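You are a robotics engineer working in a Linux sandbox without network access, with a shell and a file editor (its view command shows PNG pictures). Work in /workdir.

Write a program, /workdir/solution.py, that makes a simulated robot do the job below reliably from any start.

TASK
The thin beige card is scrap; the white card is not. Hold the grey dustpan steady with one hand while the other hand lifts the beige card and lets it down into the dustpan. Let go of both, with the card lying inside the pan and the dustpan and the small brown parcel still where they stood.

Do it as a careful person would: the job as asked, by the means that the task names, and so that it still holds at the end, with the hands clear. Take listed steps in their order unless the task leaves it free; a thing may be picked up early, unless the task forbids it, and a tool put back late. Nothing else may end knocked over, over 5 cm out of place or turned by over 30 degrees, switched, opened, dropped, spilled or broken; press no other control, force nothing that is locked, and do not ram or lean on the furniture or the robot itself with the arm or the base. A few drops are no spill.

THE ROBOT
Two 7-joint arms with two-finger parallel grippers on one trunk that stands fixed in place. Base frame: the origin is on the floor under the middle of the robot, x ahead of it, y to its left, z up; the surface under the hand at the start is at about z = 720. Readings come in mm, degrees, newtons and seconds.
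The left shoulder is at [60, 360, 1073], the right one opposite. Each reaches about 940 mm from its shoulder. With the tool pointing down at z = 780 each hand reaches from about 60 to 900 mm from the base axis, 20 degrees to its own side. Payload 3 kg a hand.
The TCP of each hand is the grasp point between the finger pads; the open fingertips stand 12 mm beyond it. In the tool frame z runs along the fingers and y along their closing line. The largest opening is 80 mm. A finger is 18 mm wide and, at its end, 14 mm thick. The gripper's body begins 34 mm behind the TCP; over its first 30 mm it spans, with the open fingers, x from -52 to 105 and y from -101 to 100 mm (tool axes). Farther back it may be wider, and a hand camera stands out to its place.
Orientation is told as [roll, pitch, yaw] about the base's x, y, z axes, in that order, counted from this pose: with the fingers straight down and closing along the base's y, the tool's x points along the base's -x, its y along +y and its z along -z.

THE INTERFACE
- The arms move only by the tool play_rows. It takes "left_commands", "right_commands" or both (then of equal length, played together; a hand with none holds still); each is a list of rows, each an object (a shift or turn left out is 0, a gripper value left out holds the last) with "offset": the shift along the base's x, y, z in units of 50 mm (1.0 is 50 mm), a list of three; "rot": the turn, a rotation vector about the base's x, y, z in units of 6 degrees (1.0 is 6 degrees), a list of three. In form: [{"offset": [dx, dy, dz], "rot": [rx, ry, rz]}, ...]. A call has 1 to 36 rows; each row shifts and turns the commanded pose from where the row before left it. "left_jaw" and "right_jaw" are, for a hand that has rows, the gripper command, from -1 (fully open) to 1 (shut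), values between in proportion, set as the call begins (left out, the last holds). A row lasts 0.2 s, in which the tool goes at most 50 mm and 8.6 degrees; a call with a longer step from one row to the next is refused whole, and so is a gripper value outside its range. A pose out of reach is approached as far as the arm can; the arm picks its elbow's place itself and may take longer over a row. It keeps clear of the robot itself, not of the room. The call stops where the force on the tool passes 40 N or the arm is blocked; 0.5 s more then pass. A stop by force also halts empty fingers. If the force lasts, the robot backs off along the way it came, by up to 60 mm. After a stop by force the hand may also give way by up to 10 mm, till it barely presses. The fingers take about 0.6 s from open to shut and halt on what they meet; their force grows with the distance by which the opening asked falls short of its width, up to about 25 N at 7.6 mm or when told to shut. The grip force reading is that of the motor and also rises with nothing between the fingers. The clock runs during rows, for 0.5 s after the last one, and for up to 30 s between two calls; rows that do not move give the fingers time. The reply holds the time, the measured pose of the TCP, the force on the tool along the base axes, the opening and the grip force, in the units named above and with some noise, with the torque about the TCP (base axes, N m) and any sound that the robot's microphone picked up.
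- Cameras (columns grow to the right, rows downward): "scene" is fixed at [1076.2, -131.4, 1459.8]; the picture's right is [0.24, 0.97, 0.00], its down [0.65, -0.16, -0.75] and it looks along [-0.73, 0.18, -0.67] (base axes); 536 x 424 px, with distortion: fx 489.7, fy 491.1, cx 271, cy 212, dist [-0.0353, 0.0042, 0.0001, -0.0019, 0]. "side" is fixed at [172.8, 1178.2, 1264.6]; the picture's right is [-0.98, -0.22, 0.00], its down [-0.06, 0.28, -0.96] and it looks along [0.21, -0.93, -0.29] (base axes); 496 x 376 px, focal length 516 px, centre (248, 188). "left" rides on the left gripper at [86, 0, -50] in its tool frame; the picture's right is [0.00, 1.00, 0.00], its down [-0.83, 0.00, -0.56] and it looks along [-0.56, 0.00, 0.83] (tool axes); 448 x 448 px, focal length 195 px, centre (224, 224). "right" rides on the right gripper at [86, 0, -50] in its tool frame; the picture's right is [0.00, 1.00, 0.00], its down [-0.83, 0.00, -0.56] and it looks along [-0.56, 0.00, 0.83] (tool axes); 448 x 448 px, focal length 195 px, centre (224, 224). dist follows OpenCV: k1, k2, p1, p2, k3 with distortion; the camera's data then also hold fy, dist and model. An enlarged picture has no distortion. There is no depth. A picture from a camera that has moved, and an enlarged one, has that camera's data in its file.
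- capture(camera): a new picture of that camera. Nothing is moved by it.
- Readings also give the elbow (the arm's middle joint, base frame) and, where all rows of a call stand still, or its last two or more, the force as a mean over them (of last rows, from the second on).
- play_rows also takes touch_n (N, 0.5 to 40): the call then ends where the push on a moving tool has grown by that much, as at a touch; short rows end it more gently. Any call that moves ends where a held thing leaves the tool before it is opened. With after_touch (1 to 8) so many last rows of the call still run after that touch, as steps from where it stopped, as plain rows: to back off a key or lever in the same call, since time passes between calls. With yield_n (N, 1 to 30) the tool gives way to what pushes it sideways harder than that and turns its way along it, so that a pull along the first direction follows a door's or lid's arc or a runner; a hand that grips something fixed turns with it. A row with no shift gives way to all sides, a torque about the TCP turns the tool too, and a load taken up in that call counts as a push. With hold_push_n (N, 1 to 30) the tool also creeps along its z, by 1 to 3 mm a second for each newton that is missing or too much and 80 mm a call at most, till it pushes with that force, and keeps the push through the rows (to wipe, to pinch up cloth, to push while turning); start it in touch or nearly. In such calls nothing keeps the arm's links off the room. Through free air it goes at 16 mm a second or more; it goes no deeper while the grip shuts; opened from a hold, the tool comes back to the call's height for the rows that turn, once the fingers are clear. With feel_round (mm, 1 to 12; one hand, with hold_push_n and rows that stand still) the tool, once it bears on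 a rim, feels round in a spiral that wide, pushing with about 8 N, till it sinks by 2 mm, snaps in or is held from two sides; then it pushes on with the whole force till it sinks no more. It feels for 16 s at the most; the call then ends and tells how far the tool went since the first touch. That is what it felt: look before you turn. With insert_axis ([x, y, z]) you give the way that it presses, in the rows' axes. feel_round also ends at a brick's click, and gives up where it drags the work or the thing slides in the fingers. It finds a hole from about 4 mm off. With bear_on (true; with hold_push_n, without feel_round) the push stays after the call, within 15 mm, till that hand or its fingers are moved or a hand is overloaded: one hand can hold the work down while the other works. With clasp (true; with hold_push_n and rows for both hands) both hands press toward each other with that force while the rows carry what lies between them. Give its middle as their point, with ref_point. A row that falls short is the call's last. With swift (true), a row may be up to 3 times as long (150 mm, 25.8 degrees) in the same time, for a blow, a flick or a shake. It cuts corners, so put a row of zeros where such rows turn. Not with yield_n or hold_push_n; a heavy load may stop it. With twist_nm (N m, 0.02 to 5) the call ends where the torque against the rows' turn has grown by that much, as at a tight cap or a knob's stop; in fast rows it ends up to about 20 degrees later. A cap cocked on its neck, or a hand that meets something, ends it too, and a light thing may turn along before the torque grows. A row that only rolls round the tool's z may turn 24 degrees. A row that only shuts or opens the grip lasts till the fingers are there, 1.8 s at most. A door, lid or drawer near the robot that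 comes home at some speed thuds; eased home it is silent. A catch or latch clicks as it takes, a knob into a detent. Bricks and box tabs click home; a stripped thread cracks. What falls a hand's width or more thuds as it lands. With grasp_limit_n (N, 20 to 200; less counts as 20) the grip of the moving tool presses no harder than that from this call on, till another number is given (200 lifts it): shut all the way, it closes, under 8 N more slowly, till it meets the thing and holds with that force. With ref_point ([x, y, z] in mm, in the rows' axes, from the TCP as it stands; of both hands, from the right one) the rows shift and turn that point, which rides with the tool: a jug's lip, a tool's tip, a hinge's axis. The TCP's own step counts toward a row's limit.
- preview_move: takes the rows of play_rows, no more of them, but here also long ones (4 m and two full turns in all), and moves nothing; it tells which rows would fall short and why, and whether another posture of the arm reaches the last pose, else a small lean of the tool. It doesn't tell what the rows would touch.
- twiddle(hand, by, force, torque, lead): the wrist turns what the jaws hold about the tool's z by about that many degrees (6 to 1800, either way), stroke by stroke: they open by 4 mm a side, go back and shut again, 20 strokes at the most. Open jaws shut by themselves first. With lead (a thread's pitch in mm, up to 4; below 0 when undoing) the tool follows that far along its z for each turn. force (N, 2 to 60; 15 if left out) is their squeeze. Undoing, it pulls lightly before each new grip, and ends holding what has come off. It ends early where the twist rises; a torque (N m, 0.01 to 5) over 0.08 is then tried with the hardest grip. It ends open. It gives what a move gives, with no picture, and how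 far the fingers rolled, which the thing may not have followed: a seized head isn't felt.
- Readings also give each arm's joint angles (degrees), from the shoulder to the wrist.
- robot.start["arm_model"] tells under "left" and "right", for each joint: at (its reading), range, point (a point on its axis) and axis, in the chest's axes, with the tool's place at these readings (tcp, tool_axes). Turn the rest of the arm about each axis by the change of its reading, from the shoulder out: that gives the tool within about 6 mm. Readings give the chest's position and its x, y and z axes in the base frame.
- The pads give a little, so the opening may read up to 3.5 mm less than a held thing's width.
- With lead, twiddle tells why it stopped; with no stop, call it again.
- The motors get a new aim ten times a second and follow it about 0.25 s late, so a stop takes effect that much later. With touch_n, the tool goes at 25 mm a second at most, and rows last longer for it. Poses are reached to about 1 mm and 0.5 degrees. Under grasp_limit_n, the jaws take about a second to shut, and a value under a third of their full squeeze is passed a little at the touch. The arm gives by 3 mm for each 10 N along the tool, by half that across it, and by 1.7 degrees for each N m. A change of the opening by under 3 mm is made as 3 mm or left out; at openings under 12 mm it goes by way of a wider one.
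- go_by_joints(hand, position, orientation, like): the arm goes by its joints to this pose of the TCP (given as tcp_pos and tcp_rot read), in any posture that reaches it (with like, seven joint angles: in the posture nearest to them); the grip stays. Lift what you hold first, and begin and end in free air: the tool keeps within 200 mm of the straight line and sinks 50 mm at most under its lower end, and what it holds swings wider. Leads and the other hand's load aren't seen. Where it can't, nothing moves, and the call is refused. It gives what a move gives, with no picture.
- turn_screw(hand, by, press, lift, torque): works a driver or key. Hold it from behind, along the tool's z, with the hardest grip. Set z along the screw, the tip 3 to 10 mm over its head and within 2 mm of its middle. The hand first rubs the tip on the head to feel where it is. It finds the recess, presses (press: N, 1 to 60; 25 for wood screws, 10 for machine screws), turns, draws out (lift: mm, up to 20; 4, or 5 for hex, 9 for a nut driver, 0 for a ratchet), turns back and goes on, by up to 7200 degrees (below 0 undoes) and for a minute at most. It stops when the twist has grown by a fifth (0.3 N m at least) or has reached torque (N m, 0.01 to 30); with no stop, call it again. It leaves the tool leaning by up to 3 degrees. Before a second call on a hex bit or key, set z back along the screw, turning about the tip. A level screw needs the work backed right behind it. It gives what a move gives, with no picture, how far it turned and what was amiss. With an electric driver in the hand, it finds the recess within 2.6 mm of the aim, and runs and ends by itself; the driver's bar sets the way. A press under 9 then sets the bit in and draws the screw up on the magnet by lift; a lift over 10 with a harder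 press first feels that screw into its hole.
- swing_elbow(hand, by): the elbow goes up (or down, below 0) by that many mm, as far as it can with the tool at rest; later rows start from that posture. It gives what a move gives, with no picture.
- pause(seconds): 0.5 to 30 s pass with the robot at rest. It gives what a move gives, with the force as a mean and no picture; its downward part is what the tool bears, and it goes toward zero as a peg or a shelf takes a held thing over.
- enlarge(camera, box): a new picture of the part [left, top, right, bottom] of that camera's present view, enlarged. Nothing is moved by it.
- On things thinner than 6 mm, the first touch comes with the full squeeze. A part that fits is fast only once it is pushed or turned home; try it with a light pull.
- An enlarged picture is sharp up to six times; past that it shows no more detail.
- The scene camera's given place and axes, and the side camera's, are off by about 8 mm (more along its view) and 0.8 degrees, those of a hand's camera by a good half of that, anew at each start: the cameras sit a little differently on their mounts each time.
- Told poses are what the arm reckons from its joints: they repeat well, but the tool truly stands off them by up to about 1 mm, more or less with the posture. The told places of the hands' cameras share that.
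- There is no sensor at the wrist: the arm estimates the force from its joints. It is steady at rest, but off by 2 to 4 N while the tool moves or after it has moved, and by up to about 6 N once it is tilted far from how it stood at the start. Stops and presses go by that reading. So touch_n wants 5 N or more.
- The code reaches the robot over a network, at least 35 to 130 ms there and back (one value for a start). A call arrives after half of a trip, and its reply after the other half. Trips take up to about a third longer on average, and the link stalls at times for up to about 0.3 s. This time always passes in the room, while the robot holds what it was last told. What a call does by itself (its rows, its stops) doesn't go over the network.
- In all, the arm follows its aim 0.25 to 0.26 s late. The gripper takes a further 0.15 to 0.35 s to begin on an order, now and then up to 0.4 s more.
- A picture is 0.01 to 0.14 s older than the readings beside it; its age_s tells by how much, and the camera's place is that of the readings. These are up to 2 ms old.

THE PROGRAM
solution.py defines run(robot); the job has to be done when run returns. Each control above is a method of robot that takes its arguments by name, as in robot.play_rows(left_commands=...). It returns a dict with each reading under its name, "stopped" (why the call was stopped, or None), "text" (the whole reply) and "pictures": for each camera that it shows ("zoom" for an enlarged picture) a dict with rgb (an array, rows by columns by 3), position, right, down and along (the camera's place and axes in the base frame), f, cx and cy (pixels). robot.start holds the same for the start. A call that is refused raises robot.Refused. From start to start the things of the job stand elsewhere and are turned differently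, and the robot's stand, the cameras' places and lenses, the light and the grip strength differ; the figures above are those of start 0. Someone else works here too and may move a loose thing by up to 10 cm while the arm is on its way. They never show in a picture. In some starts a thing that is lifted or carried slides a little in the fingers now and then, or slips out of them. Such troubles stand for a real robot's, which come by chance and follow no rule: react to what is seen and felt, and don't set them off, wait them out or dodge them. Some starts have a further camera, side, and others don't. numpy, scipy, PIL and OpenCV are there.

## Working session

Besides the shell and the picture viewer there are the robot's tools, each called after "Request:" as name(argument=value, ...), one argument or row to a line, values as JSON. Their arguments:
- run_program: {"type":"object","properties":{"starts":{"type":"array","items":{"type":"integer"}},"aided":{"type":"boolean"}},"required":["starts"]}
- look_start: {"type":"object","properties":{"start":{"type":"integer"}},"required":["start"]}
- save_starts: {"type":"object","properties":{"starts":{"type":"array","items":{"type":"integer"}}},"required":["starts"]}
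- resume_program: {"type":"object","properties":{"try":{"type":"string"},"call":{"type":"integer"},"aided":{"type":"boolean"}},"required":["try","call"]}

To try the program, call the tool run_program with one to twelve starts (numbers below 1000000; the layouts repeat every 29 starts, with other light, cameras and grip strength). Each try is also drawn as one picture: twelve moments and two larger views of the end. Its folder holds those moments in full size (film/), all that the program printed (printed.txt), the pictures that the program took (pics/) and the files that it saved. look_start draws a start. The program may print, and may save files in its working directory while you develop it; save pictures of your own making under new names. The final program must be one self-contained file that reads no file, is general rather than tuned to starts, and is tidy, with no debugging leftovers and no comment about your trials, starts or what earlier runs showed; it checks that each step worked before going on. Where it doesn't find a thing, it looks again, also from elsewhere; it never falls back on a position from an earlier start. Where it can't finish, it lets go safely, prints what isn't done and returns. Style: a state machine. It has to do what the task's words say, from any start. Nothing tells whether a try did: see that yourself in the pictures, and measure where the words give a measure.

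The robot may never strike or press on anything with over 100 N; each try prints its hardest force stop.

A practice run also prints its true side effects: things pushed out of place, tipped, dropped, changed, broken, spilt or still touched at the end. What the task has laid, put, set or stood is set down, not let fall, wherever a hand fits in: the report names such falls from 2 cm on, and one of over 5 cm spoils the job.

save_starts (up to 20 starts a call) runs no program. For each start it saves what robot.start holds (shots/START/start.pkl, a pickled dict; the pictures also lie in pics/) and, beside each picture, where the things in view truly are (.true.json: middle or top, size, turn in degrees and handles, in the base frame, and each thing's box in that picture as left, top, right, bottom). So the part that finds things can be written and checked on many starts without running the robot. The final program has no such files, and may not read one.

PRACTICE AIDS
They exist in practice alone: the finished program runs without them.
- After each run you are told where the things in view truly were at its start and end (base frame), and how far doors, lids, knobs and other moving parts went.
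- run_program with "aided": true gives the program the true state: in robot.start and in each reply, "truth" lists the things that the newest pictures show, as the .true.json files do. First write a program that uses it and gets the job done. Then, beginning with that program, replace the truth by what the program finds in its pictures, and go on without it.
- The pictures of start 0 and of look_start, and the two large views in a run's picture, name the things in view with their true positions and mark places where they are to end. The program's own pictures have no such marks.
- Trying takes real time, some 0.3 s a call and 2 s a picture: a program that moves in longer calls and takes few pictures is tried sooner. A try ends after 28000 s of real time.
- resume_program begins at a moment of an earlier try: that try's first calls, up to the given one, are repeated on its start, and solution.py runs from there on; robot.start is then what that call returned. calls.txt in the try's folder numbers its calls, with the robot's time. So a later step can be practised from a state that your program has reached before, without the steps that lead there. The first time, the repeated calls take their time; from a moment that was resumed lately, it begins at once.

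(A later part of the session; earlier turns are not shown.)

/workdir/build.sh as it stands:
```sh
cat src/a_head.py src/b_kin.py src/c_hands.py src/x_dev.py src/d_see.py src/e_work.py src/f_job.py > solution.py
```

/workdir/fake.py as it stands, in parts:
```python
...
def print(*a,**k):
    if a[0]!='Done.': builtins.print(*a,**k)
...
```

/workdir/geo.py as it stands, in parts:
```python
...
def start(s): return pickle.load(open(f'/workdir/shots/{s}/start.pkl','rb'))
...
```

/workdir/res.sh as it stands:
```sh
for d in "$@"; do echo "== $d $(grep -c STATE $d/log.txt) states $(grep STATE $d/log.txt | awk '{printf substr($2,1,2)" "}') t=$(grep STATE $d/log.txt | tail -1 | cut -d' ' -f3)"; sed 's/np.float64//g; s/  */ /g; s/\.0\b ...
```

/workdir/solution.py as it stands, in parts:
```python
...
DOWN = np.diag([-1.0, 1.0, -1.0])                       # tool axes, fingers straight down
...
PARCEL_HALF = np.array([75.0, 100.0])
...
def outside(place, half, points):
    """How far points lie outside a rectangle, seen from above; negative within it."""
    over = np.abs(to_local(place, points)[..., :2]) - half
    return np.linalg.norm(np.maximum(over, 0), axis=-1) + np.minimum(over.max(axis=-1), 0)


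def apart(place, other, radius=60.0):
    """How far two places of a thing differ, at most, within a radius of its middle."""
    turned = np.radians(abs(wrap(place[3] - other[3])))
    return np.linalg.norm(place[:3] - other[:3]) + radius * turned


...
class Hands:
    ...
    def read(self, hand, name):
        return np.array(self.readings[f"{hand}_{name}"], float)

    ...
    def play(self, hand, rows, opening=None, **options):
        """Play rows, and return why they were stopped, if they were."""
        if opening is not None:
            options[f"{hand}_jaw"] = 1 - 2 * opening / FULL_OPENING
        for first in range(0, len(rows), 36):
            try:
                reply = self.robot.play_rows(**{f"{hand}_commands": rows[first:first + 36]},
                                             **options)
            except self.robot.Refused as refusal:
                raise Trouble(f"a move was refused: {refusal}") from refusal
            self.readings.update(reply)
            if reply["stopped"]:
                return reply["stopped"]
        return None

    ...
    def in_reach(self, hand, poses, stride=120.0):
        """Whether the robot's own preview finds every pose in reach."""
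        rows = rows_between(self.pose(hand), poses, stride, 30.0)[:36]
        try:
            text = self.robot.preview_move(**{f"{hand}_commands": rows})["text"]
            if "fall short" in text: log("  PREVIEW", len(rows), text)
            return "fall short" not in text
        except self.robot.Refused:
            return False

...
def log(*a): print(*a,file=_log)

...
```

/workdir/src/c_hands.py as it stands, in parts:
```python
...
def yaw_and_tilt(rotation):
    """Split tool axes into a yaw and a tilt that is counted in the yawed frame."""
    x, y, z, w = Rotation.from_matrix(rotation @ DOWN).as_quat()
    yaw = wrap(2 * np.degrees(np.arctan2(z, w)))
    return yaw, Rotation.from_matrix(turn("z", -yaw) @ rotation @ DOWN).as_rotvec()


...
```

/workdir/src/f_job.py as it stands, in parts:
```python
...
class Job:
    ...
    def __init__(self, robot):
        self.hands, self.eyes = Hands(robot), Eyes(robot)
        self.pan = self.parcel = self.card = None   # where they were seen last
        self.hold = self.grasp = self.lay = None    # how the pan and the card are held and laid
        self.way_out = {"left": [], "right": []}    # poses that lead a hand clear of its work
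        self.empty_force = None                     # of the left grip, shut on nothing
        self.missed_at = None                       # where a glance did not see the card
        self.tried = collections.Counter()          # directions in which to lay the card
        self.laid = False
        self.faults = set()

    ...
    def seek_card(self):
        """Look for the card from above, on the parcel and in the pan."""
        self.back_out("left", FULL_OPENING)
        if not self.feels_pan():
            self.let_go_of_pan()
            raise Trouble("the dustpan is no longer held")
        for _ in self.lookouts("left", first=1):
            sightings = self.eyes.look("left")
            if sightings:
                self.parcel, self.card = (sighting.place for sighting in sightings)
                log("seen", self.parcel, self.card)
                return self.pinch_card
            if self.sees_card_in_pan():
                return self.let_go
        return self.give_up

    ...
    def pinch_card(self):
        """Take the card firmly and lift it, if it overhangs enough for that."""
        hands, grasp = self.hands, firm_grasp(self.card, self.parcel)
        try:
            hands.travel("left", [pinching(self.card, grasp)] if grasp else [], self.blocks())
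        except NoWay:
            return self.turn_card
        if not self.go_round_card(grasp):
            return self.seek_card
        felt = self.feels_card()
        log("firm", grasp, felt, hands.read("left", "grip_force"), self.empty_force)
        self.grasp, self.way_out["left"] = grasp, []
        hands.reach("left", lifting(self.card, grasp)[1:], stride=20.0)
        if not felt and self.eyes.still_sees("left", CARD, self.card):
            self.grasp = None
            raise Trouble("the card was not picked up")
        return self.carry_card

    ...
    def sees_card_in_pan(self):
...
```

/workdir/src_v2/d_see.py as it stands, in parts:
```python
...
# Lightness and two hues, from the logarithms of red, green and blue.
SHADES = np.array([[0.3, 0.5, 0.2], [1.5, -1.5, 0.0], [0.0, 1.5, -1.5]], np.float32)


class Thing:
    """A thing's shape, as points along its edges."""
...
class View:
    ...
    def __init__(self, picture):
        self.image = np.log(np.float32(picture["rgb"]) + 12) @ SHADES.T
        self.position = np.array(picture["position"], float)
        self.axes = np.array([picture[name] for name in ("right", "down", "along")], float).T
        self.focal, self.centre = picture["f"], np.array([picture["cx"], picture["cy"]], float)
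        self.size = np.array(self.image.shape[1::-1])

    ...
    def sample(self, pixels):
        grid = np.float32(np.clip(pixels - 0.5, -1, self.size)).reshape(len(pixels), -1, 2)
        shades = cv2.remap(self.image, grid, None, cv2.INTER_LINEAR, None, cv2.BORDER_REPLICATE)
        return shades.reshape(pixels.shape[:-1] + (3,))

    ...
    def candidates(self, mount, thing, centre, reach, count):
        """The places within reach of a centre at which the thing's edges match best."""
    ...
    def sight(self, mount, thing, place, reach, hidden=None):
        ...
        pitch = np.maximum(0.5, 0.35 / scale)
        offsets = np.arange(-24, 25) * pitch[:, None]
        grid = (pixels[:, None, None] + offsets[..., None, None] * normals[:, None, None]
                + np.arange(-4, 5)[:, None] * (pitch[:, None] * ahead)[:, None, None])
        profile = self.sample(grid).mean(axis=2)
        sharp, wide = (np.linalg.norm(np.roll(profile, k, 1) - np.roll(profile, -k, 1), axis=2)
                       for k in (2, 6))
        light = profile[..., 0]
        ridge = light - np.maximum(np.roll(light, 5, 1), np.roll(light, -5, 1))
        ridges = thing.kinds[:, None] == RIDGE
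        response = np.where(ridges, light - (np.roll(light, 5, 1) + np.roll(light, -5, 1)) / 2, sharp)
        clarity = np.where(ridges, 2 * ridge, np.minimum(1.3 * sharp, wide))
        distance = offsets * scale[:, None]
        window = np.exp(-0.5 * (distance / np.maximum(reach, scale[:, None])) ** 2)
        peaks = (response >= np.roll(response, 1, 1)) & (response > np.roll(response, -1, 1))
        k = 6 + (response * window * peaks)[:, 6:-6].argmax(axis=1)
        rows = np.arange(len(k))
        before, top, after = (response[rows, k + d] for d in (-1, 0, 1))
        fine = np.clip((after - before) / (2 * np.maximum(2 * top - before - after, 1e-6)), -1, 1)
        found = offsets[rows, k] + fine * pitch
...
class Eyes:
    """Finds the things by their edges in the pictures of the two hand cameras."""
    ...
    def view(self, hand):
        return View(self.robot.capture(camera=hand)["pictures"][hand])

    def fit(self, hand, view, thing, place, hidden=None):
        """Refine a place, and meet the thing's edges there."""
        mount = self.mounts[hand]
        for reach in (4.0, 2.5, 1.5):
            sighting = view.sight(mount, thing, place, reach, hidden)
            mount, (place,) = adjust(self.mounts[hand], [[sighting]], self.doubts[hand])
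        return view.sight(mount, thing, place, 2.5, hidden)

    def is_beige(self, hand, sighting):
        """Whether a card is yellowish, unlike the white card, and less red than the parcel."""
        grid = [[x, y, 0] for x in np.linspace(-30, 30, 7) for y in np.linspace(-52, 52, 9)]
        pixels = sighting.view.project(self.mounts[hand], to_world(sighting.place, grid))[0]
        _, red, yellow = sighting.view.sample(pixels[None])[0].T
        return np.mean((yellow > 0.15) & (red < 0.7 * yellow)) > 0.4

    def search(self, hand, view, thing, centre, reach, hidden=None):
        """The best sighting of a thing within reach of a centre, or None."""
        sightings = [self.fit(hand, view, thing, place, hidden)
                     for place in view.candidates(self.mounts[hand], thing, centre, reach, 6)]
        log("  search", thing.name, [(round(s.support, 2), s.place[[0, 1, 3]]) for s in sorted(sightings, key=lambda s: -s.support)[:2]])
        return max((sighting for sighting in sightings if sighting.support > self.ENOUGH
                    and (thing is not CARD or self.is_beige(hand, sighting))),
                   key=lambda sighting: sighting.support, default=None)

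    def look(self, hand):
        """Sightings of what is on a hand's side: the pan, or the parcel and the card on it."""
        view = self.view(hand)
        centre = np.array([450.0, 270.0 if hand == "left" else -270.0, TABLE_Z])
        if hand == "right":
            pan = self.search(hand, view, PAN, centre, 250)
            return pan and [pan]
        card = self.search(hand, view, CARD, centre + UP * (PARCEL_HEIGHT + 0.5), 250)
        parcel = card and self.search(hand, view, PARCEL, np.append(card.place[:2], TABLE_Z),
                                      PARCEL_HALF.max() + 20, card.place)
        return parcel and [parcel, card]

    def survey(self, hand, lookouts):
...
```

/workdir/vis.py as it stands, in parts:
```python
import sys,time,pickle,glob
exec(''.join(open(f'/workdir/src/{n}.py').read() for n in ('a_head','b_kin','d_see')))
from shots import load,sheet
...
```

View /workdir/viz/m162.png

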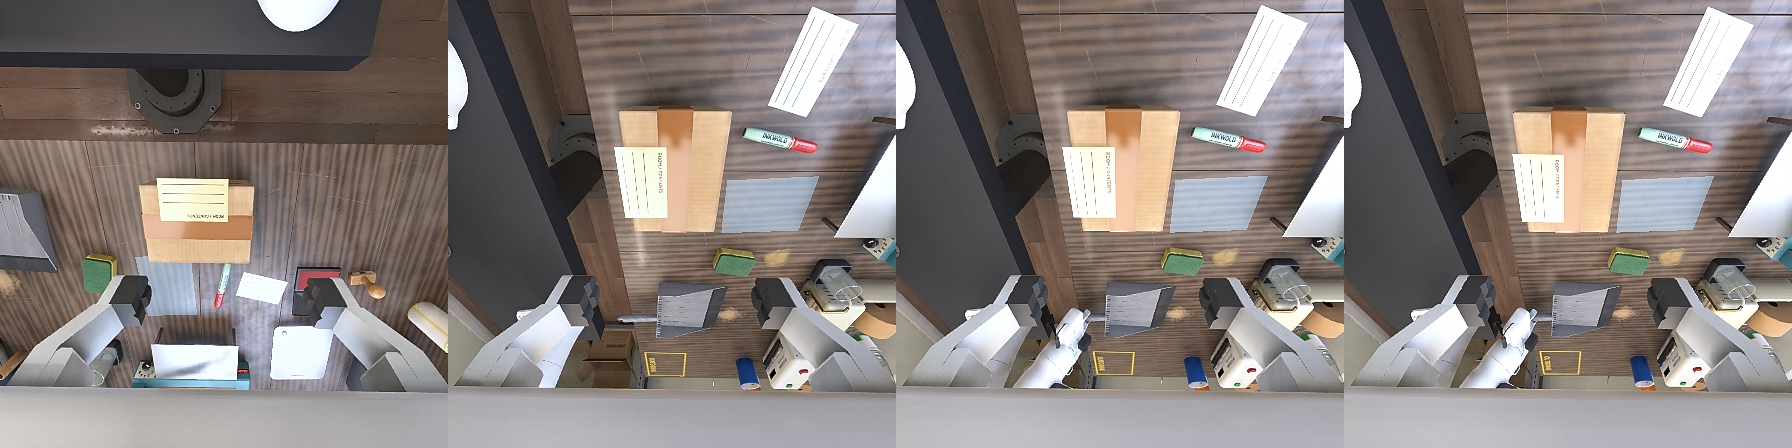

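```bash
cd /workdir && cp -r src src_v3 && python3 - <<'EOF'
import re
def sub(f,a,b):
    s=open(f).read(); assert s.count(a)==1,(f,a,s.count(a)); open(f,'w').write(s.replace(a,b))
d='src/d_see.py'
sub(d,'''SHADES = np.array([[0.3, 0.5, 0.2], [1.5, -1.5, 0.0], [0.0, 1.5, -1.5]], np.float32)
''','''SHADES = np.array([[0.3, 0.5, 0.2], [1.5, -1.5, 0.0], [0.0, 1.5, -1.5]], np.float32)
DARK_LEVEL = 12                     # added before the logarithm, against the grain
GLARE = np.log(248 + DARK_LEVEL)    # the lightness at which the hues wash out
''')
sub(d,'np.log(np.float32(picture["rgb"]) + 12)','np.log(np.float32(picture["rgb"]) + DARK_LEVEL)')
sub(d,'''        """Whether a card is yellowish, unlike the white card, and less red than the parcel."""''',
'''        """Whether a card is yellowish and less red than the parcel, or too bright to tell."""''')
sub(d,'''        _, red, yellow = sighting.view.sample(pixels[None])[0].T
        return np.mean((yellow > 0.15) & (red < 0.7 * yellow)) > 0.4
''','''        light, red, yellow = sighting.view.sample(pixels[None])[0].T
        beige = (yellow > 0.07) & (red > -0.08) & (red < 0.7 * yellow)
        return np.mean(beige | (light > GLARE)) > 0.45
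''')
sub(d,'''    def search(self, hand, view, thing, centre, reach, hidden=None):
        """The best sighting of a thing within reach of a centre, or None."""
        sightings = [self.fit(hand, view, thing, place, hidden)
                     for place in view.candidates(self.mounts[hand], thing, centre, reach, 6)]
''','''    def search(self, hand, view, thing, centre, reach, hidden=None, guesses=()):
        """The best sighting of a thing within reach of a centre, or None."""
        places = [*guesses, *view.candidates(self.mounts[hand], thing, centre, reach, 6)]
        sightings = [self.fit(hand, view, thing, place, hidden) for place in places]
''')
sub(d,'''    def look(self, hand):
''','''    def look(self, hand, parcel_guesses=()):
''')
sub(d,'''                                      PARCEL_HALF.max() + 20, card.place)
        return parcel and [parcel, card]
''','''                                      PARCEL_HALF.max() + 20, card.place, parcel_guesses)
        if parcel and outside(parcel.place, PARCEL_HALF, card.place[:3]) < 5:
            return [parcel, card]
        return None
''')
f='src/f_job.py'
sub(f,'''        self.laid = False
''','''        self.lifted = self.laid = False
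''')
sub(f,'''        """Look for the card from above, on the parcel and in the pan."""''','''        """Look for the card from above: on the parcel and, once it was lifted, in the pan."""''')
sub(f,'''            sightings = self.eyes.look("left")
            if sightings:''','''            if self.lifted and self.sees_card_in_pan():
                return self.let_go
            sightings = self.eyes.look("left", [self.parcel])
            if sightings:''')
sub(f,'''                return self.pinch_card
            if self.sees_card_in_pan():
                return self.let_go
''','''                return self.pinch_card
''')
sub(f,'''        self.grasp, self.way_out["left"] = grasp, []
''','''        self.grasp, self.lifted, self.way_out["left"] = grasp, True, []
''')
EOF
sh build.sh; cat > hue4.py <<'EOF'
import sys,glob,json,numpy as np,cv2,os,pickle,re
from multiprocessing import Pool
os.chdir('/tmp'); sys.path.insert(0,'/workdir')
import solution as S
S.log=lambda *a:None
cv2.setNumThreads(1)
def load(p):
    j=json.load(open(p[:-4]+'.json')); j['rgb']=cv2.imread(p)[:,:,::-1].copy(); return j
class R:
    def capture(s,camera): return {'pictures':{camera:s.pic}}
def one(d):
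    t=open(d+'/log.txt').read()
    m=re.findall(r'mount left \[(.*?)\] \[(.*?)\] \[(.*?)\]',t)
    if not m: return []
    mount,parcel,card=(np.array(x.split(),float) for x in m[0])
    r=R(); e=S.Eyes(r); e.mounts['left']=mount; e.doubts['left']=S.MOUNT_DOUBT/5
    out=[]; last=None
    for p in sorted(glob.glob(d+'/pics/*_left.png'))[1:]:
        r.pic=load(p)
        if r.pic['position'][2]<1080: continue
        if last is not None and np.allclose(last,r.pic['position'],atol=3): continue
        last=r.pic['position']
        s=e.look('left',[parcel])
        out.append((p[14:].replace('/pics/',':')[:-9],p==sorted(glob.glob(d+'/pics/*_left.png'))[-1],s and (round(s[0].support,2),round(s[1].support,2),round(S.apart(s[0].place,parcel),1),s[1].place.round())))
    return out
ds=[d for d in sorted(glob.glob('/workdir/runs/0[01]*')) if os.path.exists(d+'/log.txt') and int(d.split('/')[3][:3])>=12]
with Pool(2) as pool: r=sum(pool.map(one,ds,1),[])
print(len(r))
for n,lastpic,s in r:
    if (s is None)!=lastpic or (s and (s[2]>4 or min(s[:2])<0.72)): print(n,lastpic,s)
EOF
OMP_NUM_THREADS=1 OPENBLAS_NUM_THREADS=1 timeout 570 python3 hue4.py | sed 's/np.float64//g'
```

```text
76
012_start65:278 True ((0.81), (0.98), (3.5), array([387., 133., 820.,  19.]))
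017_start123:205 False ((0.69), (0.92), (3.5), array([383., 160., 820.,  19.]))
018_start1:153 False None
018_start1:158 False None
018_start1:162 False None
018_start1:166 False None
019_start162:003 False ((0.95), (0.69), (0.8), array([450., 243., 820.,  -0.]))
019_start162:059 False None
```

```bash
cd /workdir && python3 - <<'EOF'
def sub(f,a,b):
    s=open(f).read(); assert s.count(a)==1,(f,a,s.count(a)); open(f,'w').write(s.replace(a,b))
sub('src/d_see.py','''        response = np.where(ridges, light - (np.roll(light, 5, 1) + np.roll(light, -5, 1)) / 2, sharp)
''','''        response = np.where(ridges, light - (left + right) / 2, sharp)
''')
sub('src/d_see.py','''        ridge = light - np.maximum(np.roll(light, 5, 1), np.roll(light, -5, 1))
''','''        left, right = np.roll(light, 5, 1), np.roll(light, -5, 1)
''')
sub('src/d_see.py','''np.where(ridges, 2 * ridge, np.minimum(1.3 * sharp, wide))''','''np.where(ridges, 2 * (light - np.maximum(left, right)),
                           np.minimum(1.3 * sharp, wide))''')
EOF
cat > final.py <<'EOF'
import re
parts=[open(f'src/{n}.py').read().strip('\n') for n in 'a_head b_kin c_hands d_see e_work f_job'.split()]
text='\n\n\n'.join(parts)+'\n'
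text=''.join(l for l in text.splitlines(True) if not re.match(r'\s*(if .*: )?log\(',l))
text=text.replace('''except self.robot.Refused as refusal:
            return False''','''except self.robot.Refused:
            return False''')
open('solution.py','w').write(text)
for i,l in enumerate(text.splitlines(),1):
    if len(l)>100: print('long',i,len(l))
    if re.search(r'(?<!np\.)\blog\(',l): print('log',i)
import ast,collections
tree=ast.parse(text)
names=collections.Counter(re.findall(r'[A-Za-z_]\w*',text))
for n in ast.walk(tree):
    if isinstance(n,(ast.FunctionDef,ast.ClassDef)) and names[n.name]<2: print('unused',n.name)
    if isinstance(n,ast.Name) and isinstance(n.ctx,ast.Store) and names[n.id]<2 and n.id!='_': print('unused',n.id)
    if isinstance(n,ast.FunctionDef):
        st={x.id for x in ast.walk(n) if isinstance(x,ast.Name) and isinstance(x.ctx,ast.Store)}|{a.arg for a in n.args.args}
        ld={x.id for x in ast.walk(n) if isinstance(x,ast.Name) and isinstance(x.ctx,ast.Load)}
        for u in st-ld-{'_','self'}: print('unused local',n.name,u)
print(len(text.splitlines()),'lines')
EOF
python3 final.py; python3 -m pyflakes solution.py 2>&1 | head -3; cat dry.sh
```

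```text
unused local yaw_and_tilt y
unused local yaw_and_tilt x
unused local candidates score
1208 lines
python3.13: No module named pyflakes
export OMP_NUM_THREADS=1; python3 fake.py $1 > /tmp/f1.txt 2>&1 & python3 fake.py $2 > /tmp/f2.txt 2>&1; wait; cat /tmp/f1.txt /tmp/f2.txt | sed 's/  */ /g; s/\. / /g; s/\.\]/]/g' | cut -c1-200
```

```bash
cd /workdir && python3 - <<'EOF'
def sub(f,a,b):
    s=open(f).read(); assert s.count(a)==1,(f,a,s.count(a)); open(f,'w').write(s.replace(a,b))
sub('src/c_hands.py','x, y, z, w = Rotation.from_matrix(rotation @ DOWN).as_quat()','z, w = Rotation.from_matrix(rotation @ DOWN).as_quat()[2:]')
EOF
python3 final.py && python3 -c "import solution" && md5sum solution.py && cp solution.py final_a.py
```

```text
unused local candidates score
1208 lines
4a360a7365f947eca7e6ead3ac8f2846  solution.py
```

Request:
run_program(
  starts=[204,205,206,207,208,212,215,216,221,222,223,225],
)

```text
start 204: the program ran to its end; ended at 131 s after 72 calls; force stops 0; side effects: none; picture: runs/020_start204/film.png
truly, at the start (base frame, mm): dustpan middle [431.0, -284.0, 752.0], turned 79.0 degrees; contents card middle [400.0, 244.0, 820.0], turned -90.0 degrees; sponge middle [610.0, -10.0, 736.0]; polythene sleeve middle [660.0, 150.0, 720.0], its own corners [[562.0, 215.0, 720.0], [569.0, 75.0, 720.0], [759.0, 85.0, 720.0], [751.0, 225.0, 720.0]], 100% lying open; small parcel middle [450.0, 250.0, 770.0], turned -90.0 degrees; red-ink marker pen middle [635.0, 298.0, 730.0], turned 168.0 degrees; marker cap middle [687.0, 287.0, 731.0], turned 168.0 degrees; cotton wick middle [885.0, -57.0, 783.0]; sealer arm middle [970.0, 222.0, 875.0], turned to -24.0 degrees (shut -24.0, open 0.0); sealer timer dial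 middle [915.0, 75.0, 754.0], turned to 0.0 degrees (shut 0.0, open 120.0); water pot middle [885.0, -46.0, 766.0], turned -90.0 degrees; contents card middle [660.0, 400.0, 720.0], turned -104.0 degrees
truly, at the end (base frame, mm): dustpan middle [434.0, -285.0, 752.0], turned 79.0 degrees; contents card middle [440.0, -241.0, 724.0], turned 165.0 degrees; small parcel middle [450.0, 250.0, 770.0], turned -90.0 degrees; red-ink marker pen middle [635.0, 298.0, 730.0], turned 168.0 degrees; polythene sleeve middle [660.0, 150.0, 720.0], its own corners [[562.0, 215.0, 720.0], [569.0, 75.0, 720.0], [759.0, 85.0, 720.0], [751.0, 225.0, 720.0]], 100% lying open; marker cap middle [687.0, 287.0, 731.0], turned 168.0 degrees; contents card middle [660.0, 400.0, 720.0], turned -104.0 degrees; sponge middle [610.0, -10.0, 736.0]
truly, parts that move: sealer arm turns from -24 (shut) to 0 (open) degrees: -24 at the start, -24 to -24 on the way, -24 at the end; sealer timer dial turns from 0 (shut) to 120 (open) degrees: 0 at the start, 0 to 0 on the way, 0 at the end
Done.

start 205: the program ran to its end; ended at 138 s after 73 calls; force stops 0; side effects: none; picture: runs/020_start205/film.png
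truly, at the start (base frame, mm): dustpan middle [458.0, -358.0, 752.0], turned 100.0 degrees; contents card middle [450.0, 194.0, 820.0], turned -90.0 degrees; small parcel middle [500.0, 200.0, 770.0], turned -90.0 degrees; sponge middle [660.0, -60.0, 736.0]; polythene sleeve middle [710.0, 100.0, 720.0], its own corners [[611.0, 165.0, 720.0], [619.0, 25.0, 720.0], [809.0, 35.0, 720.0], [801.0, 175.0, 720.0]], 100% lying open; red-ink marker pen middle [685.0, 248.0, 730.0], turned 168.0 degrees; marker cap middle [737.0, 237.0, 731.0], turned 168.0 degrees
truly, at the end (base frame, mm): dustpan middle [458.0, -358.0, 752.0], turned 99.0 degrees; contents card middle [478.0, -314.0, 724.0], turned -175.0 degrees; small parcel middle [500.0, 200.0, 770.0], turned -90.0 degrees
truly, parts that move: third bench drawer slides from 0 (shut) to 320 (open) mm: 0 at the start, 0 to 0 on the way, 0 at the end; second bench drawer slides from 0 (shut) to 320 (open) mm: 0 at the start, 0 to 0 on the way, 0 at the end
Done.

start 206: the program ran to its end; ended at 124 s after 69 calls; force stops 0; side effects: none; picture: runs/020_start206/film.png
truly, at the start (base frame, mm): dustpan middle [468.0, -354.0, 752.0], turned 106.0 degrees; contents card middle [450.0, 194.0, 820.0], turned -90.0 degrees; small parcel middle [500.0, 200.0, 770.0], turned -90.0 degrees; sponge middle [660.0, -60.0, 736.0]; polythene sleeve middle [710.0, 100.0, 720.0], its own corners [[611.0, 165.0, 720.0], [619.0, 25.0, 720.0], [809.0, 35.0, 720.0], [801.0, 175.0, 720.0]], 100% lying open; red-ink marker pen middle [685.0, 248.0, 730.0], turned 168.0 degrees; marker cap middle [737.0, 237.0, 731.0], turned 168.0 degrees
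truly, at the end (base frame, mm): dustpan middle [468.0, -354.0, 752.0], turned 106.0 degrees; contents card middle [477.0, -310.0, 724.0], turned -165.0 degrees; small parcel middle [500.0, 200.0, 770.0], turned -90.0 degrees; red-ink marker pen middle [685.0, 248.0, 730.0], turned 168.0 degrees; marker cap middle [737.0, 237.0, 731.0], turned 168.0 degrees; contents card middle [710.0, 350.0, 720.0], turned -104.0 degrees; polythene sleeve middle [710.0, 100.0, 720.0], its own corners [[611.0, 165.0, 720.0], [619.0, 25.0, 720.0], [809.0, 35.0, 720.0], [801.0, 175.0, 720.0]], 100% lying open
truly, parts that move: cushion machine switch turns from -10 (shut) to 10 (open) degrees: -10 at the start, -10 to -10 on the way, -10 at the end; start button slides from 0 (shut) to 3 (open) mm: -0 at the start, -0 to -0 on the way, -0 at the end
Done.

start 207: the program ran to its end; ended at 128 s after 69 calls; force stops 0; side effects: none; picture: runs/020_start207/film.png
truly, at the start (base frame, mm): dustpan middle [409.0, -331.0, 752.0], turned 82.0 degrees; contents card middle [400.0, 294.0, 820.0], turned -90.0 degrees; polythene sleeve middle [660.0, 200.0, 720.0], its own corners [[561.0, 265.0, 720.0], [569.0, 125.0, 720.0], [759.0, 135.0, 720.0], [751.0, 275.0, 720.0]], 100% lying open; sponge middle [610.0, 40.0, 736.0]; marker cap middle [687.0, 337.0, 731.0], turned 168.0 degrees; sealer arm middle [970.0, 272.0, 875.0], turned to -24.0 degrees (shut -24.0, open 0.0); cotton wick middle [885.0, -6.0, 783.0]; red-ink marker pen middle [635.0, 348.0, 730.0], turned 168.0 degrees; sealer timer dial middle [915.0, 125.0, 754.0], turned to 0.0 degrees (shut 0.0, open 120.0); water pot middle [885.0, 4.0, 766.0], turned -90.0 degrees; small parcel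 middle [450.0, 300.0, 770.0], turned -90.0 degrees; heat sealer middle [904.0, 260.0, 767.0], turned -90.0 degrees; contents card middle [660.0, 450.0, 720.0], turned -104.0 degrees; gummed tape dispenser middle [964.0, -61.0, 775.0], turned -90.0 degrees; tape dispenser lever middle [930.0, -190.0, 888.0], turned to -0.0 degrees (shut 0.0, open 65.0)
truly, at the end (base frame, mm): dustpan middle [409.0, -331.0, 752.0], turned 82.0 degrees; contents card middle [391.0, -298.0, 724.0], turned 168.0 degrees; small parcel middle [450.0, 300.0, 770.0], turned -90.0 degrees; red-ink marker pen middle [635.0, 348.0, 730.0], turned 168.0 degrees; polythene sleeve middle [660.0, 200.0, 720.0], its own corners [[561.0, 265.0, 720.0], [569.0, 125.0, 720.0], [759.0, 135.0, 720.0], [751.0, 275.0, 720.0]], 100% lying open; sponge middle [610.0, 40.0, 736.0]; marker cap middle [687.0, 337.0, 731.0], turned 168.0 degrees
truly, parts that move: sealer arm turns from -24 (shut) to 0 (open) degrees: -24 at the start, -24 to -24 on the way, -24 at the end; sealer timer dial turns from 0 (shut) to 120 (open) degrees: 0 at the start, 0 to 0 on the way, 0 at the end; tape dispenser lever turns from 0 (shut) to 65 (open) degrees: -0 at the start, -0 to -0 on the way, -0 at the end
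Done.

start 208: the program ran to its end; ended at 142 s after 75 calls; force stops 0; side effects: none; picture: runs/020_start208/film.png
truly, at the start (base frame, mm): dustpan middle [384.0, -327.0, 752.0], turned 73.0 degrees; contents card middle [350.0, 194.0, 820.0], turned -90.0 degrees; small parcel middle [400.0, 200.0, 770.0], turned -90.0 degrees; sponge middle [560.0, -60.0, 736.0]; cushion machine switch middle [845.0, -470.0, 844.0], turned to -10.0 degrees (shut -10.0, open 10.0); polythene sleeve middle [610.0, 100.0, 720.0], its own corners [[511.0, 165.0, 720.0], [519.0, 25.0, 720.0], [709.0, 35.0, 720.0], [701.0, 175.0, 720.0]], 100% lying open; start button middle [845.0, -610.0, 843.0], slid to -0.0 (shut 0.0, open 3.0)
truly, at the end (base frame, mm): dustpan middle [383.0, -327.0, 752.0], turned 73.0 degrees; contents card middle [405.0, -285.0, 724.0], turned 172.0 degrees; small parcel middle [400.0, 200.0, 770.0], turned -90.0 degrees; red-ink marker pen middle [585.0, 248.0, 730.0], turned 168.0 degrees; marker cap middle [637.0, 237.0, 731.0], turned 168.0 degrees; contents card middle [610.0, 350.0, 720.0], turned -104.0 degrees; polythene sleeve middle [610.0, 100.0, 720.0], its own corners [[511.0, 165.0, 720.0], [519.0, 25.0, 720.0], [709.0, 35.0, 720.0], [701.0, 175.0, 720.0]], 100% lying open; ink pad middle [575.0, 490.0, 726.0], turned -90.0 degrees
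truly, parts that move: cushion machine switch turns from -10 (shut) to 10 (open) degrees: -10 at the start, -10 to -10 on the way, -10 at the end; start button slides from 0 (shut) to 3 (open) mm: -0 at the start, -0 to -0 on the way, -0 at the end
lay_card: the left hand did not arrive (stopped in row 1 (left hand): the held thing left the tool; the commanded pose is now the measured one)
Done.

start 212: the program ran to its end; ended at 126 s after 69 calls; force stops 0; side effects: none; picture: runs/020_start212/film.png
truly, at the start (base frame, mm): dustpan middle [380.0, -388.0, 752.0], turned 111.0 degrees; contents card middle [350.0, 294.0, 820.0], turned -90.0 degrees; sponge middle [560.0, 40.0, 736.0]; cotton wick middle [835.0, -6.0, 783.0]; polythene sleeve middle [610.0, 200.0, 720.0], its own corners [[511.0, 265.0, 720.0], [519.0, 125.0, 720.0], [709.0, 135.0, 720.0], [701.0, 275.0, 720.0]], 100% lying open; water pot middle [835.0, 4.0, 766.0], turned -90.0 degrees; tape dispenser lever middle [880.0, -190.0, 888.0], turned to -0.0 degrees (shut 0.0, open 65.0); cushion machine switch middle [845.0, -370.0, 844.0], turned to -10.0 degrees (shut -10.0, open 10.0); gummed tape dispenser middle [914.0, -61.0, 775.0], turned -90.0 degrees; start button middle [845.0, -510.0, 843.0], slid to -0.0 (shut 0.0, open 3.0); mug middle [740.0, -630.0, 767.0], turned -50.0 degrees; sealer timer dial middle [865.0, 125.0, 754.0], turned to 0.0 degrees (shut 0.0, open 120.0); small parcel middle [400.0, 300.0, 770.0], turned -90.0 degrees
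truly, at the end (base frame, mm): dustpan middle [380.0, -388.0, 752.0], turned 111.0 degrees; contents card middle [383.0, -340.0, 724.0], turned -161.0 degrees; small parcel middle [400.0, 300.0, 770.0], turned -90.0 degrees; red-ink marker pen middle [585.0, 348.0, 730.0], turned 168.0 degrees; polythene sleeve middle [610.0, 200.0, 720.0], its own corners [[511.0, 265.0, 720.0], [519.0, 125.0, 720.0], [709.0, 135.0, 720.0], [701.0, 275.0, 720.0]], 100% lying open; marker cap middle [637.0, 337.0, 731.0], turned 168.0 degrees; sponge middle [560.0, 40.0, 736.0]; contents card middle [610.0, 450.0, 720.0], turned -104.0 degrees
truly, parts that move: tape dispenser lever turns from 0 (shut) to 65 (open) degrees: -0 at the start, -0 to -0 on the way, -0 at the end; cushion machine switch turns from -10 (shut) to 10 (open) degrees: -10 at the start, -10 to -10 on the way, -10 at the end; start button slides from 0 (shut) to 3 (open) mm: -0 at the start, -0 to -0 on the way, -0 at the end; sealer timer dial turns from 0 (shut) to 120 (open) degrees: 0 at the start, 0 to 0 on the way, 0 at the end
Done.

start 215: the program ran to its end; ended at 233 s after 137 calls; force stops 0; side effects: none; picture: runs/020_start215/film.png
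truly, at the start (base frame, mm): dustpan middle [496.0, -272.0, 752.0], turned 86.0 degrees; contents card middle [450.0, 244.0, 820.0], turned -90.0 degrees; small parcel middle [500.0, 250.0, 770.0], turned -90.0 degrees; polythene sleeve middle [710.0, 150.0, 720.0], its own corners [[611.0, 215.0, 720.0], [619.0, 75.0, 720.0], [809.0, 85.0, 720.0], [801.0, 225.0, 720.0]], 100% lying open; sponge middle [660.0, -10.0, 736.0]; red-ink marker pen middle [685.0, 298.0, 730.0], turned 168.0 degrees; marker cap middle [737.0, 287.0, 731.0], turned 168.0 degrees; contents card middle [710.0, 400.0, 720.0], turned -104.0 degrees
truly, at the end (base frame, mm): dustpan middle [497.0, -271.0, 752.0], turned 86.0 degrees; contents card middle [511.0, -228.0, 724.0], turned 175.0 degrees; small parcel middle [500.0, 250.0, 770.0], turned -90.0 degrees; red-ink marker pen middle [685.0, 298.0, 730.0], turned 168.0 degrees; polythene sleeve middle [710.0, 150.0, 720.0], its own corners [[611.0, 215.0, 720.0], [619.0, 75.0, 720.0], [809.0, 85.0, 720.0], [801.0, 225.0, 720.0]], 100% lying open; marker cap middle [737.0, 287.0, 731.0], turned 168.0 degrees
truly, parts that move: ink pad lid turns from 0 (shut) to 175 (open) degrees: 170 at the start, 170 to 170 on the way, 170 at the end; postal scale tare button slides from 0 (shut) to 2 (open) mm: -0 at the start, -0 to -0 on the way, -0 at the end
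Done.

start 216: the program ran to its end; ended at 129 s after 70 calls; force stops 0; side effects: none; picture: runs/020_start216/film.png
truly, at the start (base frame, mm): dustpan middle [449.0, -281.0, 752.0], turned 102.0 degrees; contents card middle [400.0, 244.0, 820.0], turned -90.0 degrees; small parcel middle [450.0, 250.0, 770.0], turned -90.0 degrees; polythene sleeve middle [660.0, 150.0, 720.0], its own corners [[561.0, 215.0, 720.0], [569.0, 75.0, 720.0], [759.0, 85.0, 720.0], [751.0, 225.0, 720.0]], 100% lying open; sponge middle [610.0, -10.0, 736.0]; red-ink marker pen middle [635.0, 298.0, 730.0], turned 168.0 degrees; marker cap middle [687.0, 287.0, 731.0], turned 168.0 degrees; contents card middle [660.0, 400.0, 720.0], turned -104.0 degrees; sealer arm middle [970.0, 222.0, 875.0], turned to -24.0 degrees (shut -24.0, open 0.0); cotton wick middle [885.0, -56.0, 783.0]; sealer timer dial middle [915.0, 75.0, 754.0], turned to 0.0 degrees (shut 0.0, open 120.0); tape dispenser lever middle [930.0, -240.0, 888.0], turned to -0.0 degrees (shut 0.0, open 65.0)
truly, at the end (base frame, mm): dustpan middle [447.0, -281.0, 752.0], turned 103.0 degrees; contents card middle [420.0, -246.0, 724.0], turned -170.0 degrees; small parcel middle [450.0, 250.0, 770.0], turned -90.0 degrees; red-ink marker pen middle [635.0, 298.0, 730.0], turned 168.0 degrees; polythene sleeve middle [660.0, 150.0, 720.0], its own corners [[561.0, 215.0, 720.0], [569.0, 75.0, 720.0], [759.0, 85.0, 720.0], [751.0, 225.0, 720.0]], 100% lying open; marker cap middle [687.0, 287.0, 731.0], turned 168.0 degrees; contents card middle [660.0, 400.0, 720.0], turned -104.0 degrees; sponge middle [610.0, -10.0, 736.0]
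truly, parts that move: sealer arm turns from -24 (shut) to 0 (open) degrees: -24 at the start, -24 to -24 on the way, -24 at the end; sealer timer dial turns from 0 (shut) to 120 (open) degrees: 0 at the start, 0 to 0 on the way, 0 at the end; tape dispenser lever turns from 0 (shut) to 65 (open) degrees: -0 at the start, -0 to -0 on the way, -0 at the end; start button slides from 0 (shut) to 3 (open) mm: -0 at the start, -0 to -0 on the way, -0 at the end; third bench drawer slides from 0 (shut) to 320 (open) mm: 0 at the start, 0 to 0 on the way, 0 at the end
Done.

start 221: the program ran to its end; ended at 128 s after 72 calls; force stops 0; side effects: none; picture: runs/020_start221/film.png
truly, at the start (base frame, mm): dustpan middle [453.0, -165.0, 752.0], turned 83.0 degrees; contents card middle [450.0, 194.0, 820.0], turned -90.0 degrees; small parcel middle [500.0, 200.0, 770.0], turned -90.0 degrees; sponge middle [660.0, -60.0, 736.0]; red-ink marker pen middle [685.0, 248.0, 730.0], turned 168.0 degrees; marker cap middle [737.0, 237.0, 731.0], turned 168.0 degrees; polythene sleeve middle [710.0, 100.0, 720.0], its own corners [[612.0, 165.0, 720.0], [619.0, 25.0, 720.0], [809.0, 35.0, 720.0], [801.0, 175.0, 720.0]], 100% lying open
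truly, at the end (base frame, mm): dustpan middle [453.0, -164.0, 752.0], turned 83.0 degrees; contents card middle [508.0, -121.0, 724.0], turned -146.0 degrees; small parcel middle [500.0, 200.0, 770.0], turned -90.0 degrees; red-ink marker pen middle [685.0, 248.0, 730.0], turned 168.0 degrees; marker cap middle [737.0, 237.0, 731.0], turned 168.0 degrees; contents card middle [710.0, 350.0, 720.0], turned -104.0 degrees
truly, parts that move: third bench drawer slides from 0 (shut) to 320 (open) mm: 0 at the start, 0 to 0 on the way, 0 at the end; fourth bench drawer slides from 0 (shut) to 320 (open) mm: 0 at the start, 0 to 0 on the way, 0 at the end; second bench drawer slides from 0 (shut) to 320 (open) mm: 0 at the start, 0 to 0 on the way, 0 at the end
carry_card: the left hand did not arrive (stopped in row 21 (left hand): the held thing left the tool; the commanded pose is now the measured one)
Done.

start 222: the program ran to its end; ended at 124 s after 69 calls; force stops 0; side effects: none; picture: runs/020_start222/film.png
truly, at the start (base frame, mm): dustpan middle [459.0, -363.0, 752.0], turned 88.0 degrees; contents card middle [400.0, 244.0, 820.0], turned -90.0 degrees; small parcel middle [450.0, 250.0, 770.0], turned -90.0 degrees; sponge middle [610.0, -10.0, 736.0]
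truly, at the end (base frame, mm): dustpan middle [459.0, -363.0, 752.0], turned 88.0 degrees; contents card middle [469.0, -316.0, 724.0], turned 175.0 degrees; small parcel middle [450.0, 250.0, 770.0], turned -90.0 degrees; red-ink marker pen middle [635.0, 298.0, 730.0], turned 168.0 degrees; polythene sleeve middle [660.0, 150.0, 720.0], its own corners [[561.0, 215.0, 720.0], [569.0, 75.0, 720.0], [759.0, 85.0, 720.0], [751.0, 225.0, 720.0]], 100% lying open; marker cap middle [687.0, 287.0, 731.0], turned 168.0 degrees; contents card middle [660.0, 400.0, 720.0], turned -104.0 degrees; sponge middle [610.0, -10.0, 736.0]
truly, parts that move: cushion machine switch turns from -10 (shut) to 10 (open) degrees: -10 at the start, -10 to -10 on the way, -10 at the end; tape dispenser lever turns from 0 (shut) to 65 (open) degrees: -0 at the start, -0 to -0 on the way, -0 at the end
Done.

start 223: the program ran to its end; ended at 127 s after 69 calls; force stops 0; side effects: none; picture: runs/020_start223/film.png
truly, at the start (base frame, mm): dustpan middle [435.0, -314.0, 752.0], turned 98.0 degrees; contents card middle [400.0, 294.0, 820.0], turned -90.0 degrees; cushion machine switch middle [895.0, -370.0, 844.0], turned to -10.0 degrees (shut -10.0, open 10.0); sponge middle [610.0, 40.0, 736.0]; small parcel middle [450.0, 300.0, 770.0], turned -90.0 degrees; start button middle [895.0, -510.0, 843.0], slid to -0.0 (shut 0.0, open 3.0); polythene sleeve middle [660.0, 200.0, 720.0], its own corners [[562.0, 265.0, 720.0], [569.0, 125.0, 720.0], [759.0, 135.0, 720.0], [751.0, 275.0, 720.0]], 100% lying open; tape dispenser lever middle [930.0, -191.0, 888.0], turned to -0.0 degrees (shut 0.0, open 65.0); air cushion machine middle [954.0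, -440.0, 780.0], turned -90.0 degrees; bare tape core middle [910.0, -270.0, 755.0], turned -90.0 degrees; mug middle [790.0, -630.0, 767.0], turned -50.0 degrees; red-ink marker pen middle [635.0, 348.0, 730.0], turned 168.0 degrees; marker cap middle [687.0, 337.0, 731.0], turned 168.0 degrees
truly, at the end (base frame, mm): dustpan middle [435.0, -314.0, 752.0], turned 99.0 degrees; contents card middle [437.0, -274.0, 724.0], turned -175.0 degrees; small parcel middle [450.0, 300.0, 770.0], turned -90.0 degrees; red-ink marker pen middle [635.0, 348.0, 730.0], turned 168.0 degrees; polythene sleeve middle [660.0, 200.0, 720.0], its own corners [[562.0, 265.0, 720.0], [569.0, 125.0, 720.0], [759.0, 135.0, 720.0], [751.0, 275.0, 720.0]], 100% lying open; sponge middle [610.0, 40.0, 736.0]; marker cap middle [687.0, 337.0, 731.0], turned 168.0 degrees
truly, parts that move: cushion machine switch turns from -10 (shut) to 10 (open) degrees: -10 at the start, -10 to -10 on the way, -10 at the end; start button slides from 0 (shut) to 3 (open) mm: -0 at the start, -0 to -0 on the way, -0 at the end; tape dispenser lever turns from 0 (shut) to 65 (open) degrees: -0 at the start, -0 to -0 on the way, -0 at the end; small spray bottle trigger turns from 0 (shut) to 20 (open) degrees: -0 at the start, -0 to -0 on the way, -0 at the end
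Done.

start 225: the program ran to its end; ended at 131 s after 69 calls; force stops 0; side effects: none; picture: runs/020_start225/film.png
truly, at the start (base frame, mm): dustpan middle [394.0, -401.0, 752.0], turned 76.0 degrees; contents card middle [350.0, 294.0, 820.0], turned -90.0 degrees; sponge middle [560.0, 40.0, 736.0]; cotton wick middle [835.0, -6.0, 783.0]; water pot middle [835.0, 4.0, 766.0], turned -90.0 degrees; polythene sleeve middle [610.0, 200.0, 720.0], its own corners [[511.0, 265.0, 720.0], [519.0, 125.0, 720.0], [709.0, 135.0, 720.0], [701.0, 275.0, 720.0]], 100% lying open; tape dispenser lever middle [880.0, -190.0, 888.0], turned to -0.0 degrees (shut 0.0, open 65.0); sealer timer dial middle [865.0, 125.0, 754.0], turned to 0.0 degrees (shut 0.0, open 120.0); gummed tape dispenser middle [914.0, -61.0, 775.0], turned -90.0 degrees; small parcel middle [400.0, 300.0, 770.0], turned -90.0 degrees; marker cap middle [637.0, 337.0, 731.0], turned 168.0 degrees; sealer arm middle [920.0, 272.0, 875.0], turned to -24.0 degrees (shut -24.0, open 0.0); red-ink marker pen middle [585.0, 348.0, 730.0], turned 168.0 degrees; gummed tape roll middle [967.0, -100.0, 789.0], turned 0.0 degrees; third bench drawer middle [467.0, -99.0, 589.0], slid to 0.0 (shut 0.0, open 320.0)
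truly, at the end (base frame, mm): dustpan middle [395.0, -401.0, 752.0], turned 76.0 degrees; contents card middle [388.0, -364.0, 724.0], turned 175.0 degrees; small parcel middle [400.0, 300.0, 770.0], turned -90.0 degrees; red-ink marker pen middle [585.0, 348.0, 730.0], turned 168.0 degrees; polythene sleeve middle [610.0, 200.0, 720.0], its own corners [[511.0, 265.0, 720.0], [519.0, 125.0, 720.0], [709.0, 135.0, 720.0], [701.0, 275.0, 720.0]], 100% lying open; marker cap middle [637.0, 337.0, 731.0], turned 168.0 degrees; sponge middle [560.0, 40.0, 736.0]; contents card middle [610.0, 450.0, 720.0], turned -104.0 degrees
truly, parts that move: tape dispenser lever turns from 0 (shut) to 65 (open) degrees: -0 at the start, -0 to -0 on the way, -0 at the end; sealer timer dial turns from 0 (shut) to 120 (open) degrees: 0 at the start, 0 to 0 on the way, 0 at the end; sealer arm turns from -24 (shut) to 0 (open) degrees: -24 at the start, -24 to -24 on the way, -24 at the end; third bench drawer slides from 0 (shut) to 320 (open) mm: 0 at the start, 0 to 0 on the way, 0 at the end; start button slides from 0 (shut) to 3 (open) mm: -0 at the start, -0 to -0 on the way, -0 at the end; cushion machine switch turns from -10 (shut) to 10 (open) degrees: -10 at the start, -10 to -10 on the way, -10 at the end
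Done.
```

```bash
cd /workdir && tail -32 runs/020_start221/calls.txt | cut -c1-220; echo; tail -30 runs/020_start208/calls.txt | cut -c1-220; ls runs/020_start221/film runs/020_start221/pics
```

```text
41 71.6 s preview_move
42 74.6 s play_rows
43 76.2 s play_rows
44 77.7 s play_rows
45 77.8 s capture
46 80.3 s play_rows
47 82.1 s play_rows
48 85.7 s preview_move
49 90.3 s play_rows
50 92.0 s play_rows
51 95.9 s preview_move
52 97.7 s play_rows
53 97.7 s preview_move
54 99.5 s play_rows
55 101.2 s play_rows
56 103.4 s play_rows
57 104.3 s play_rows
58 106.5 s play_rows
59 107.5 s play_rows
60 109.6 s play_rows
61 111.2 s play_rows
62 113.1 s play_rows
63 115.3 s play_rows
64 115.3 s capture
65 115.7 s preview_move
66 119.9 s play_rows
67 119.9 s capture
68 122.3 s play_rows
69 125.3 s play_rows
70 126.9 s go_by_joints
71 128.4 s play_rows
72 128.4 s capture

46 86.0 s play_rows
47 87.8 s play_rows
48 91.9 s preview_move
49 99.7 s play_rows
50 99.8 s preview_move
51 100.3 s play_rows
52 102.1 s play_rows
53 102.9 s play_rows
54 107.1 s preview_move
55 109.7 s play_rows
56 109.8 s preview_move
57 111.6 s play_rows
58 113.4 s play_rows
59 115.7 s play_rows
60 116.7 s play_rows
61 118.9 s play_rows
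62 119.9 s play_rows
63 122.3 s play_rows
64 123.9 s play_rows
65 125.9 s play_rows
66 128.2 s play_rows
67 128.3 s capture
68 128.8 s preview_move
69 133.2 s play_rows
70 133.3 s capture
71 135.8 s play_rows
72 138.8 s play_rows
73 140.4 s go_by_joints
74 141.7 s play_rows
75 141.8 s capture
runs/020_start221/film:
00_0s.png
01_11s.png
02_33s.png
03_40s.png
04_50s.png
05_64s.png
06_76s.png
07_90s.png
08_101s.png
09_107s.png
10_120s.png
11_128s.png

runs/020_start221/pics:
000_left.json
000_left.png
000_right.json
000_right.png
000_scene.json
000_scene.png
000_side.json
000_side.png
003_left.json
003_left.png
007_left.json
007_left.png
014_right.json
014_right.png
018_right.json
018_right.png
022_left.json
022_left.png
024_left.json
024_left.png
027_left.json
027_left.png
033_left.json
033_left.png
040_left.json
040_left.png
050_left.json
050_left.png
056_left.json
056_left.png
081_left.json
081_left.png
085_left.json
085_left.png
091_right.json
091_right.png
```

View /workdir/runs/020_start221/film.png

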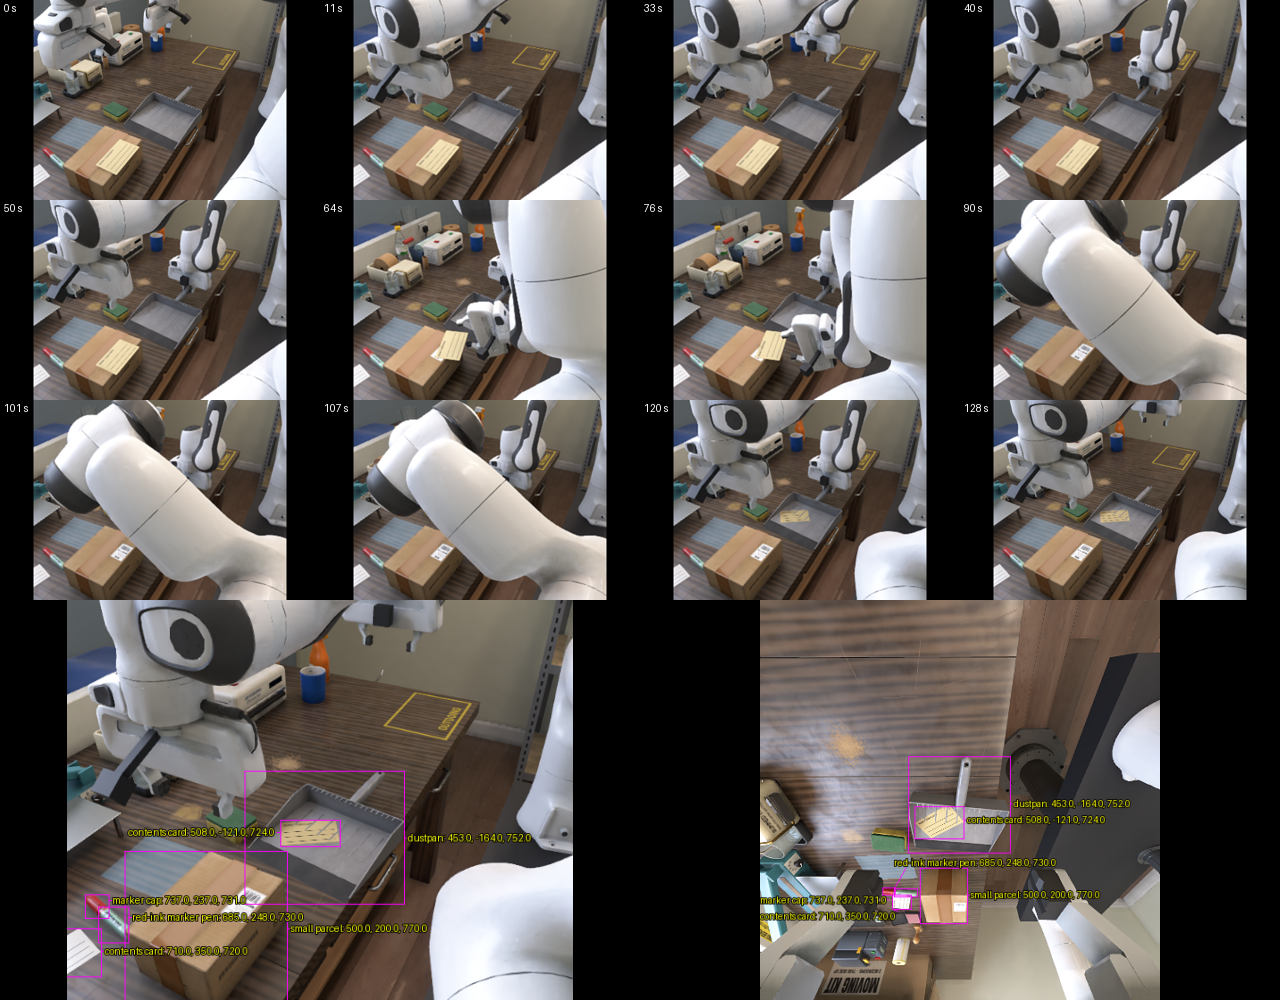

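```bash
cd /workdir && cat > solution.py <<'EOF'
import cv2
def run(robot):
    print(robot.start["text"][:900])
    r = robot.capture(camera="left")
    robot.capture(camera="scene")
    robot.capture(camera="right")
EOF
echo ok
```

```text
ok
```

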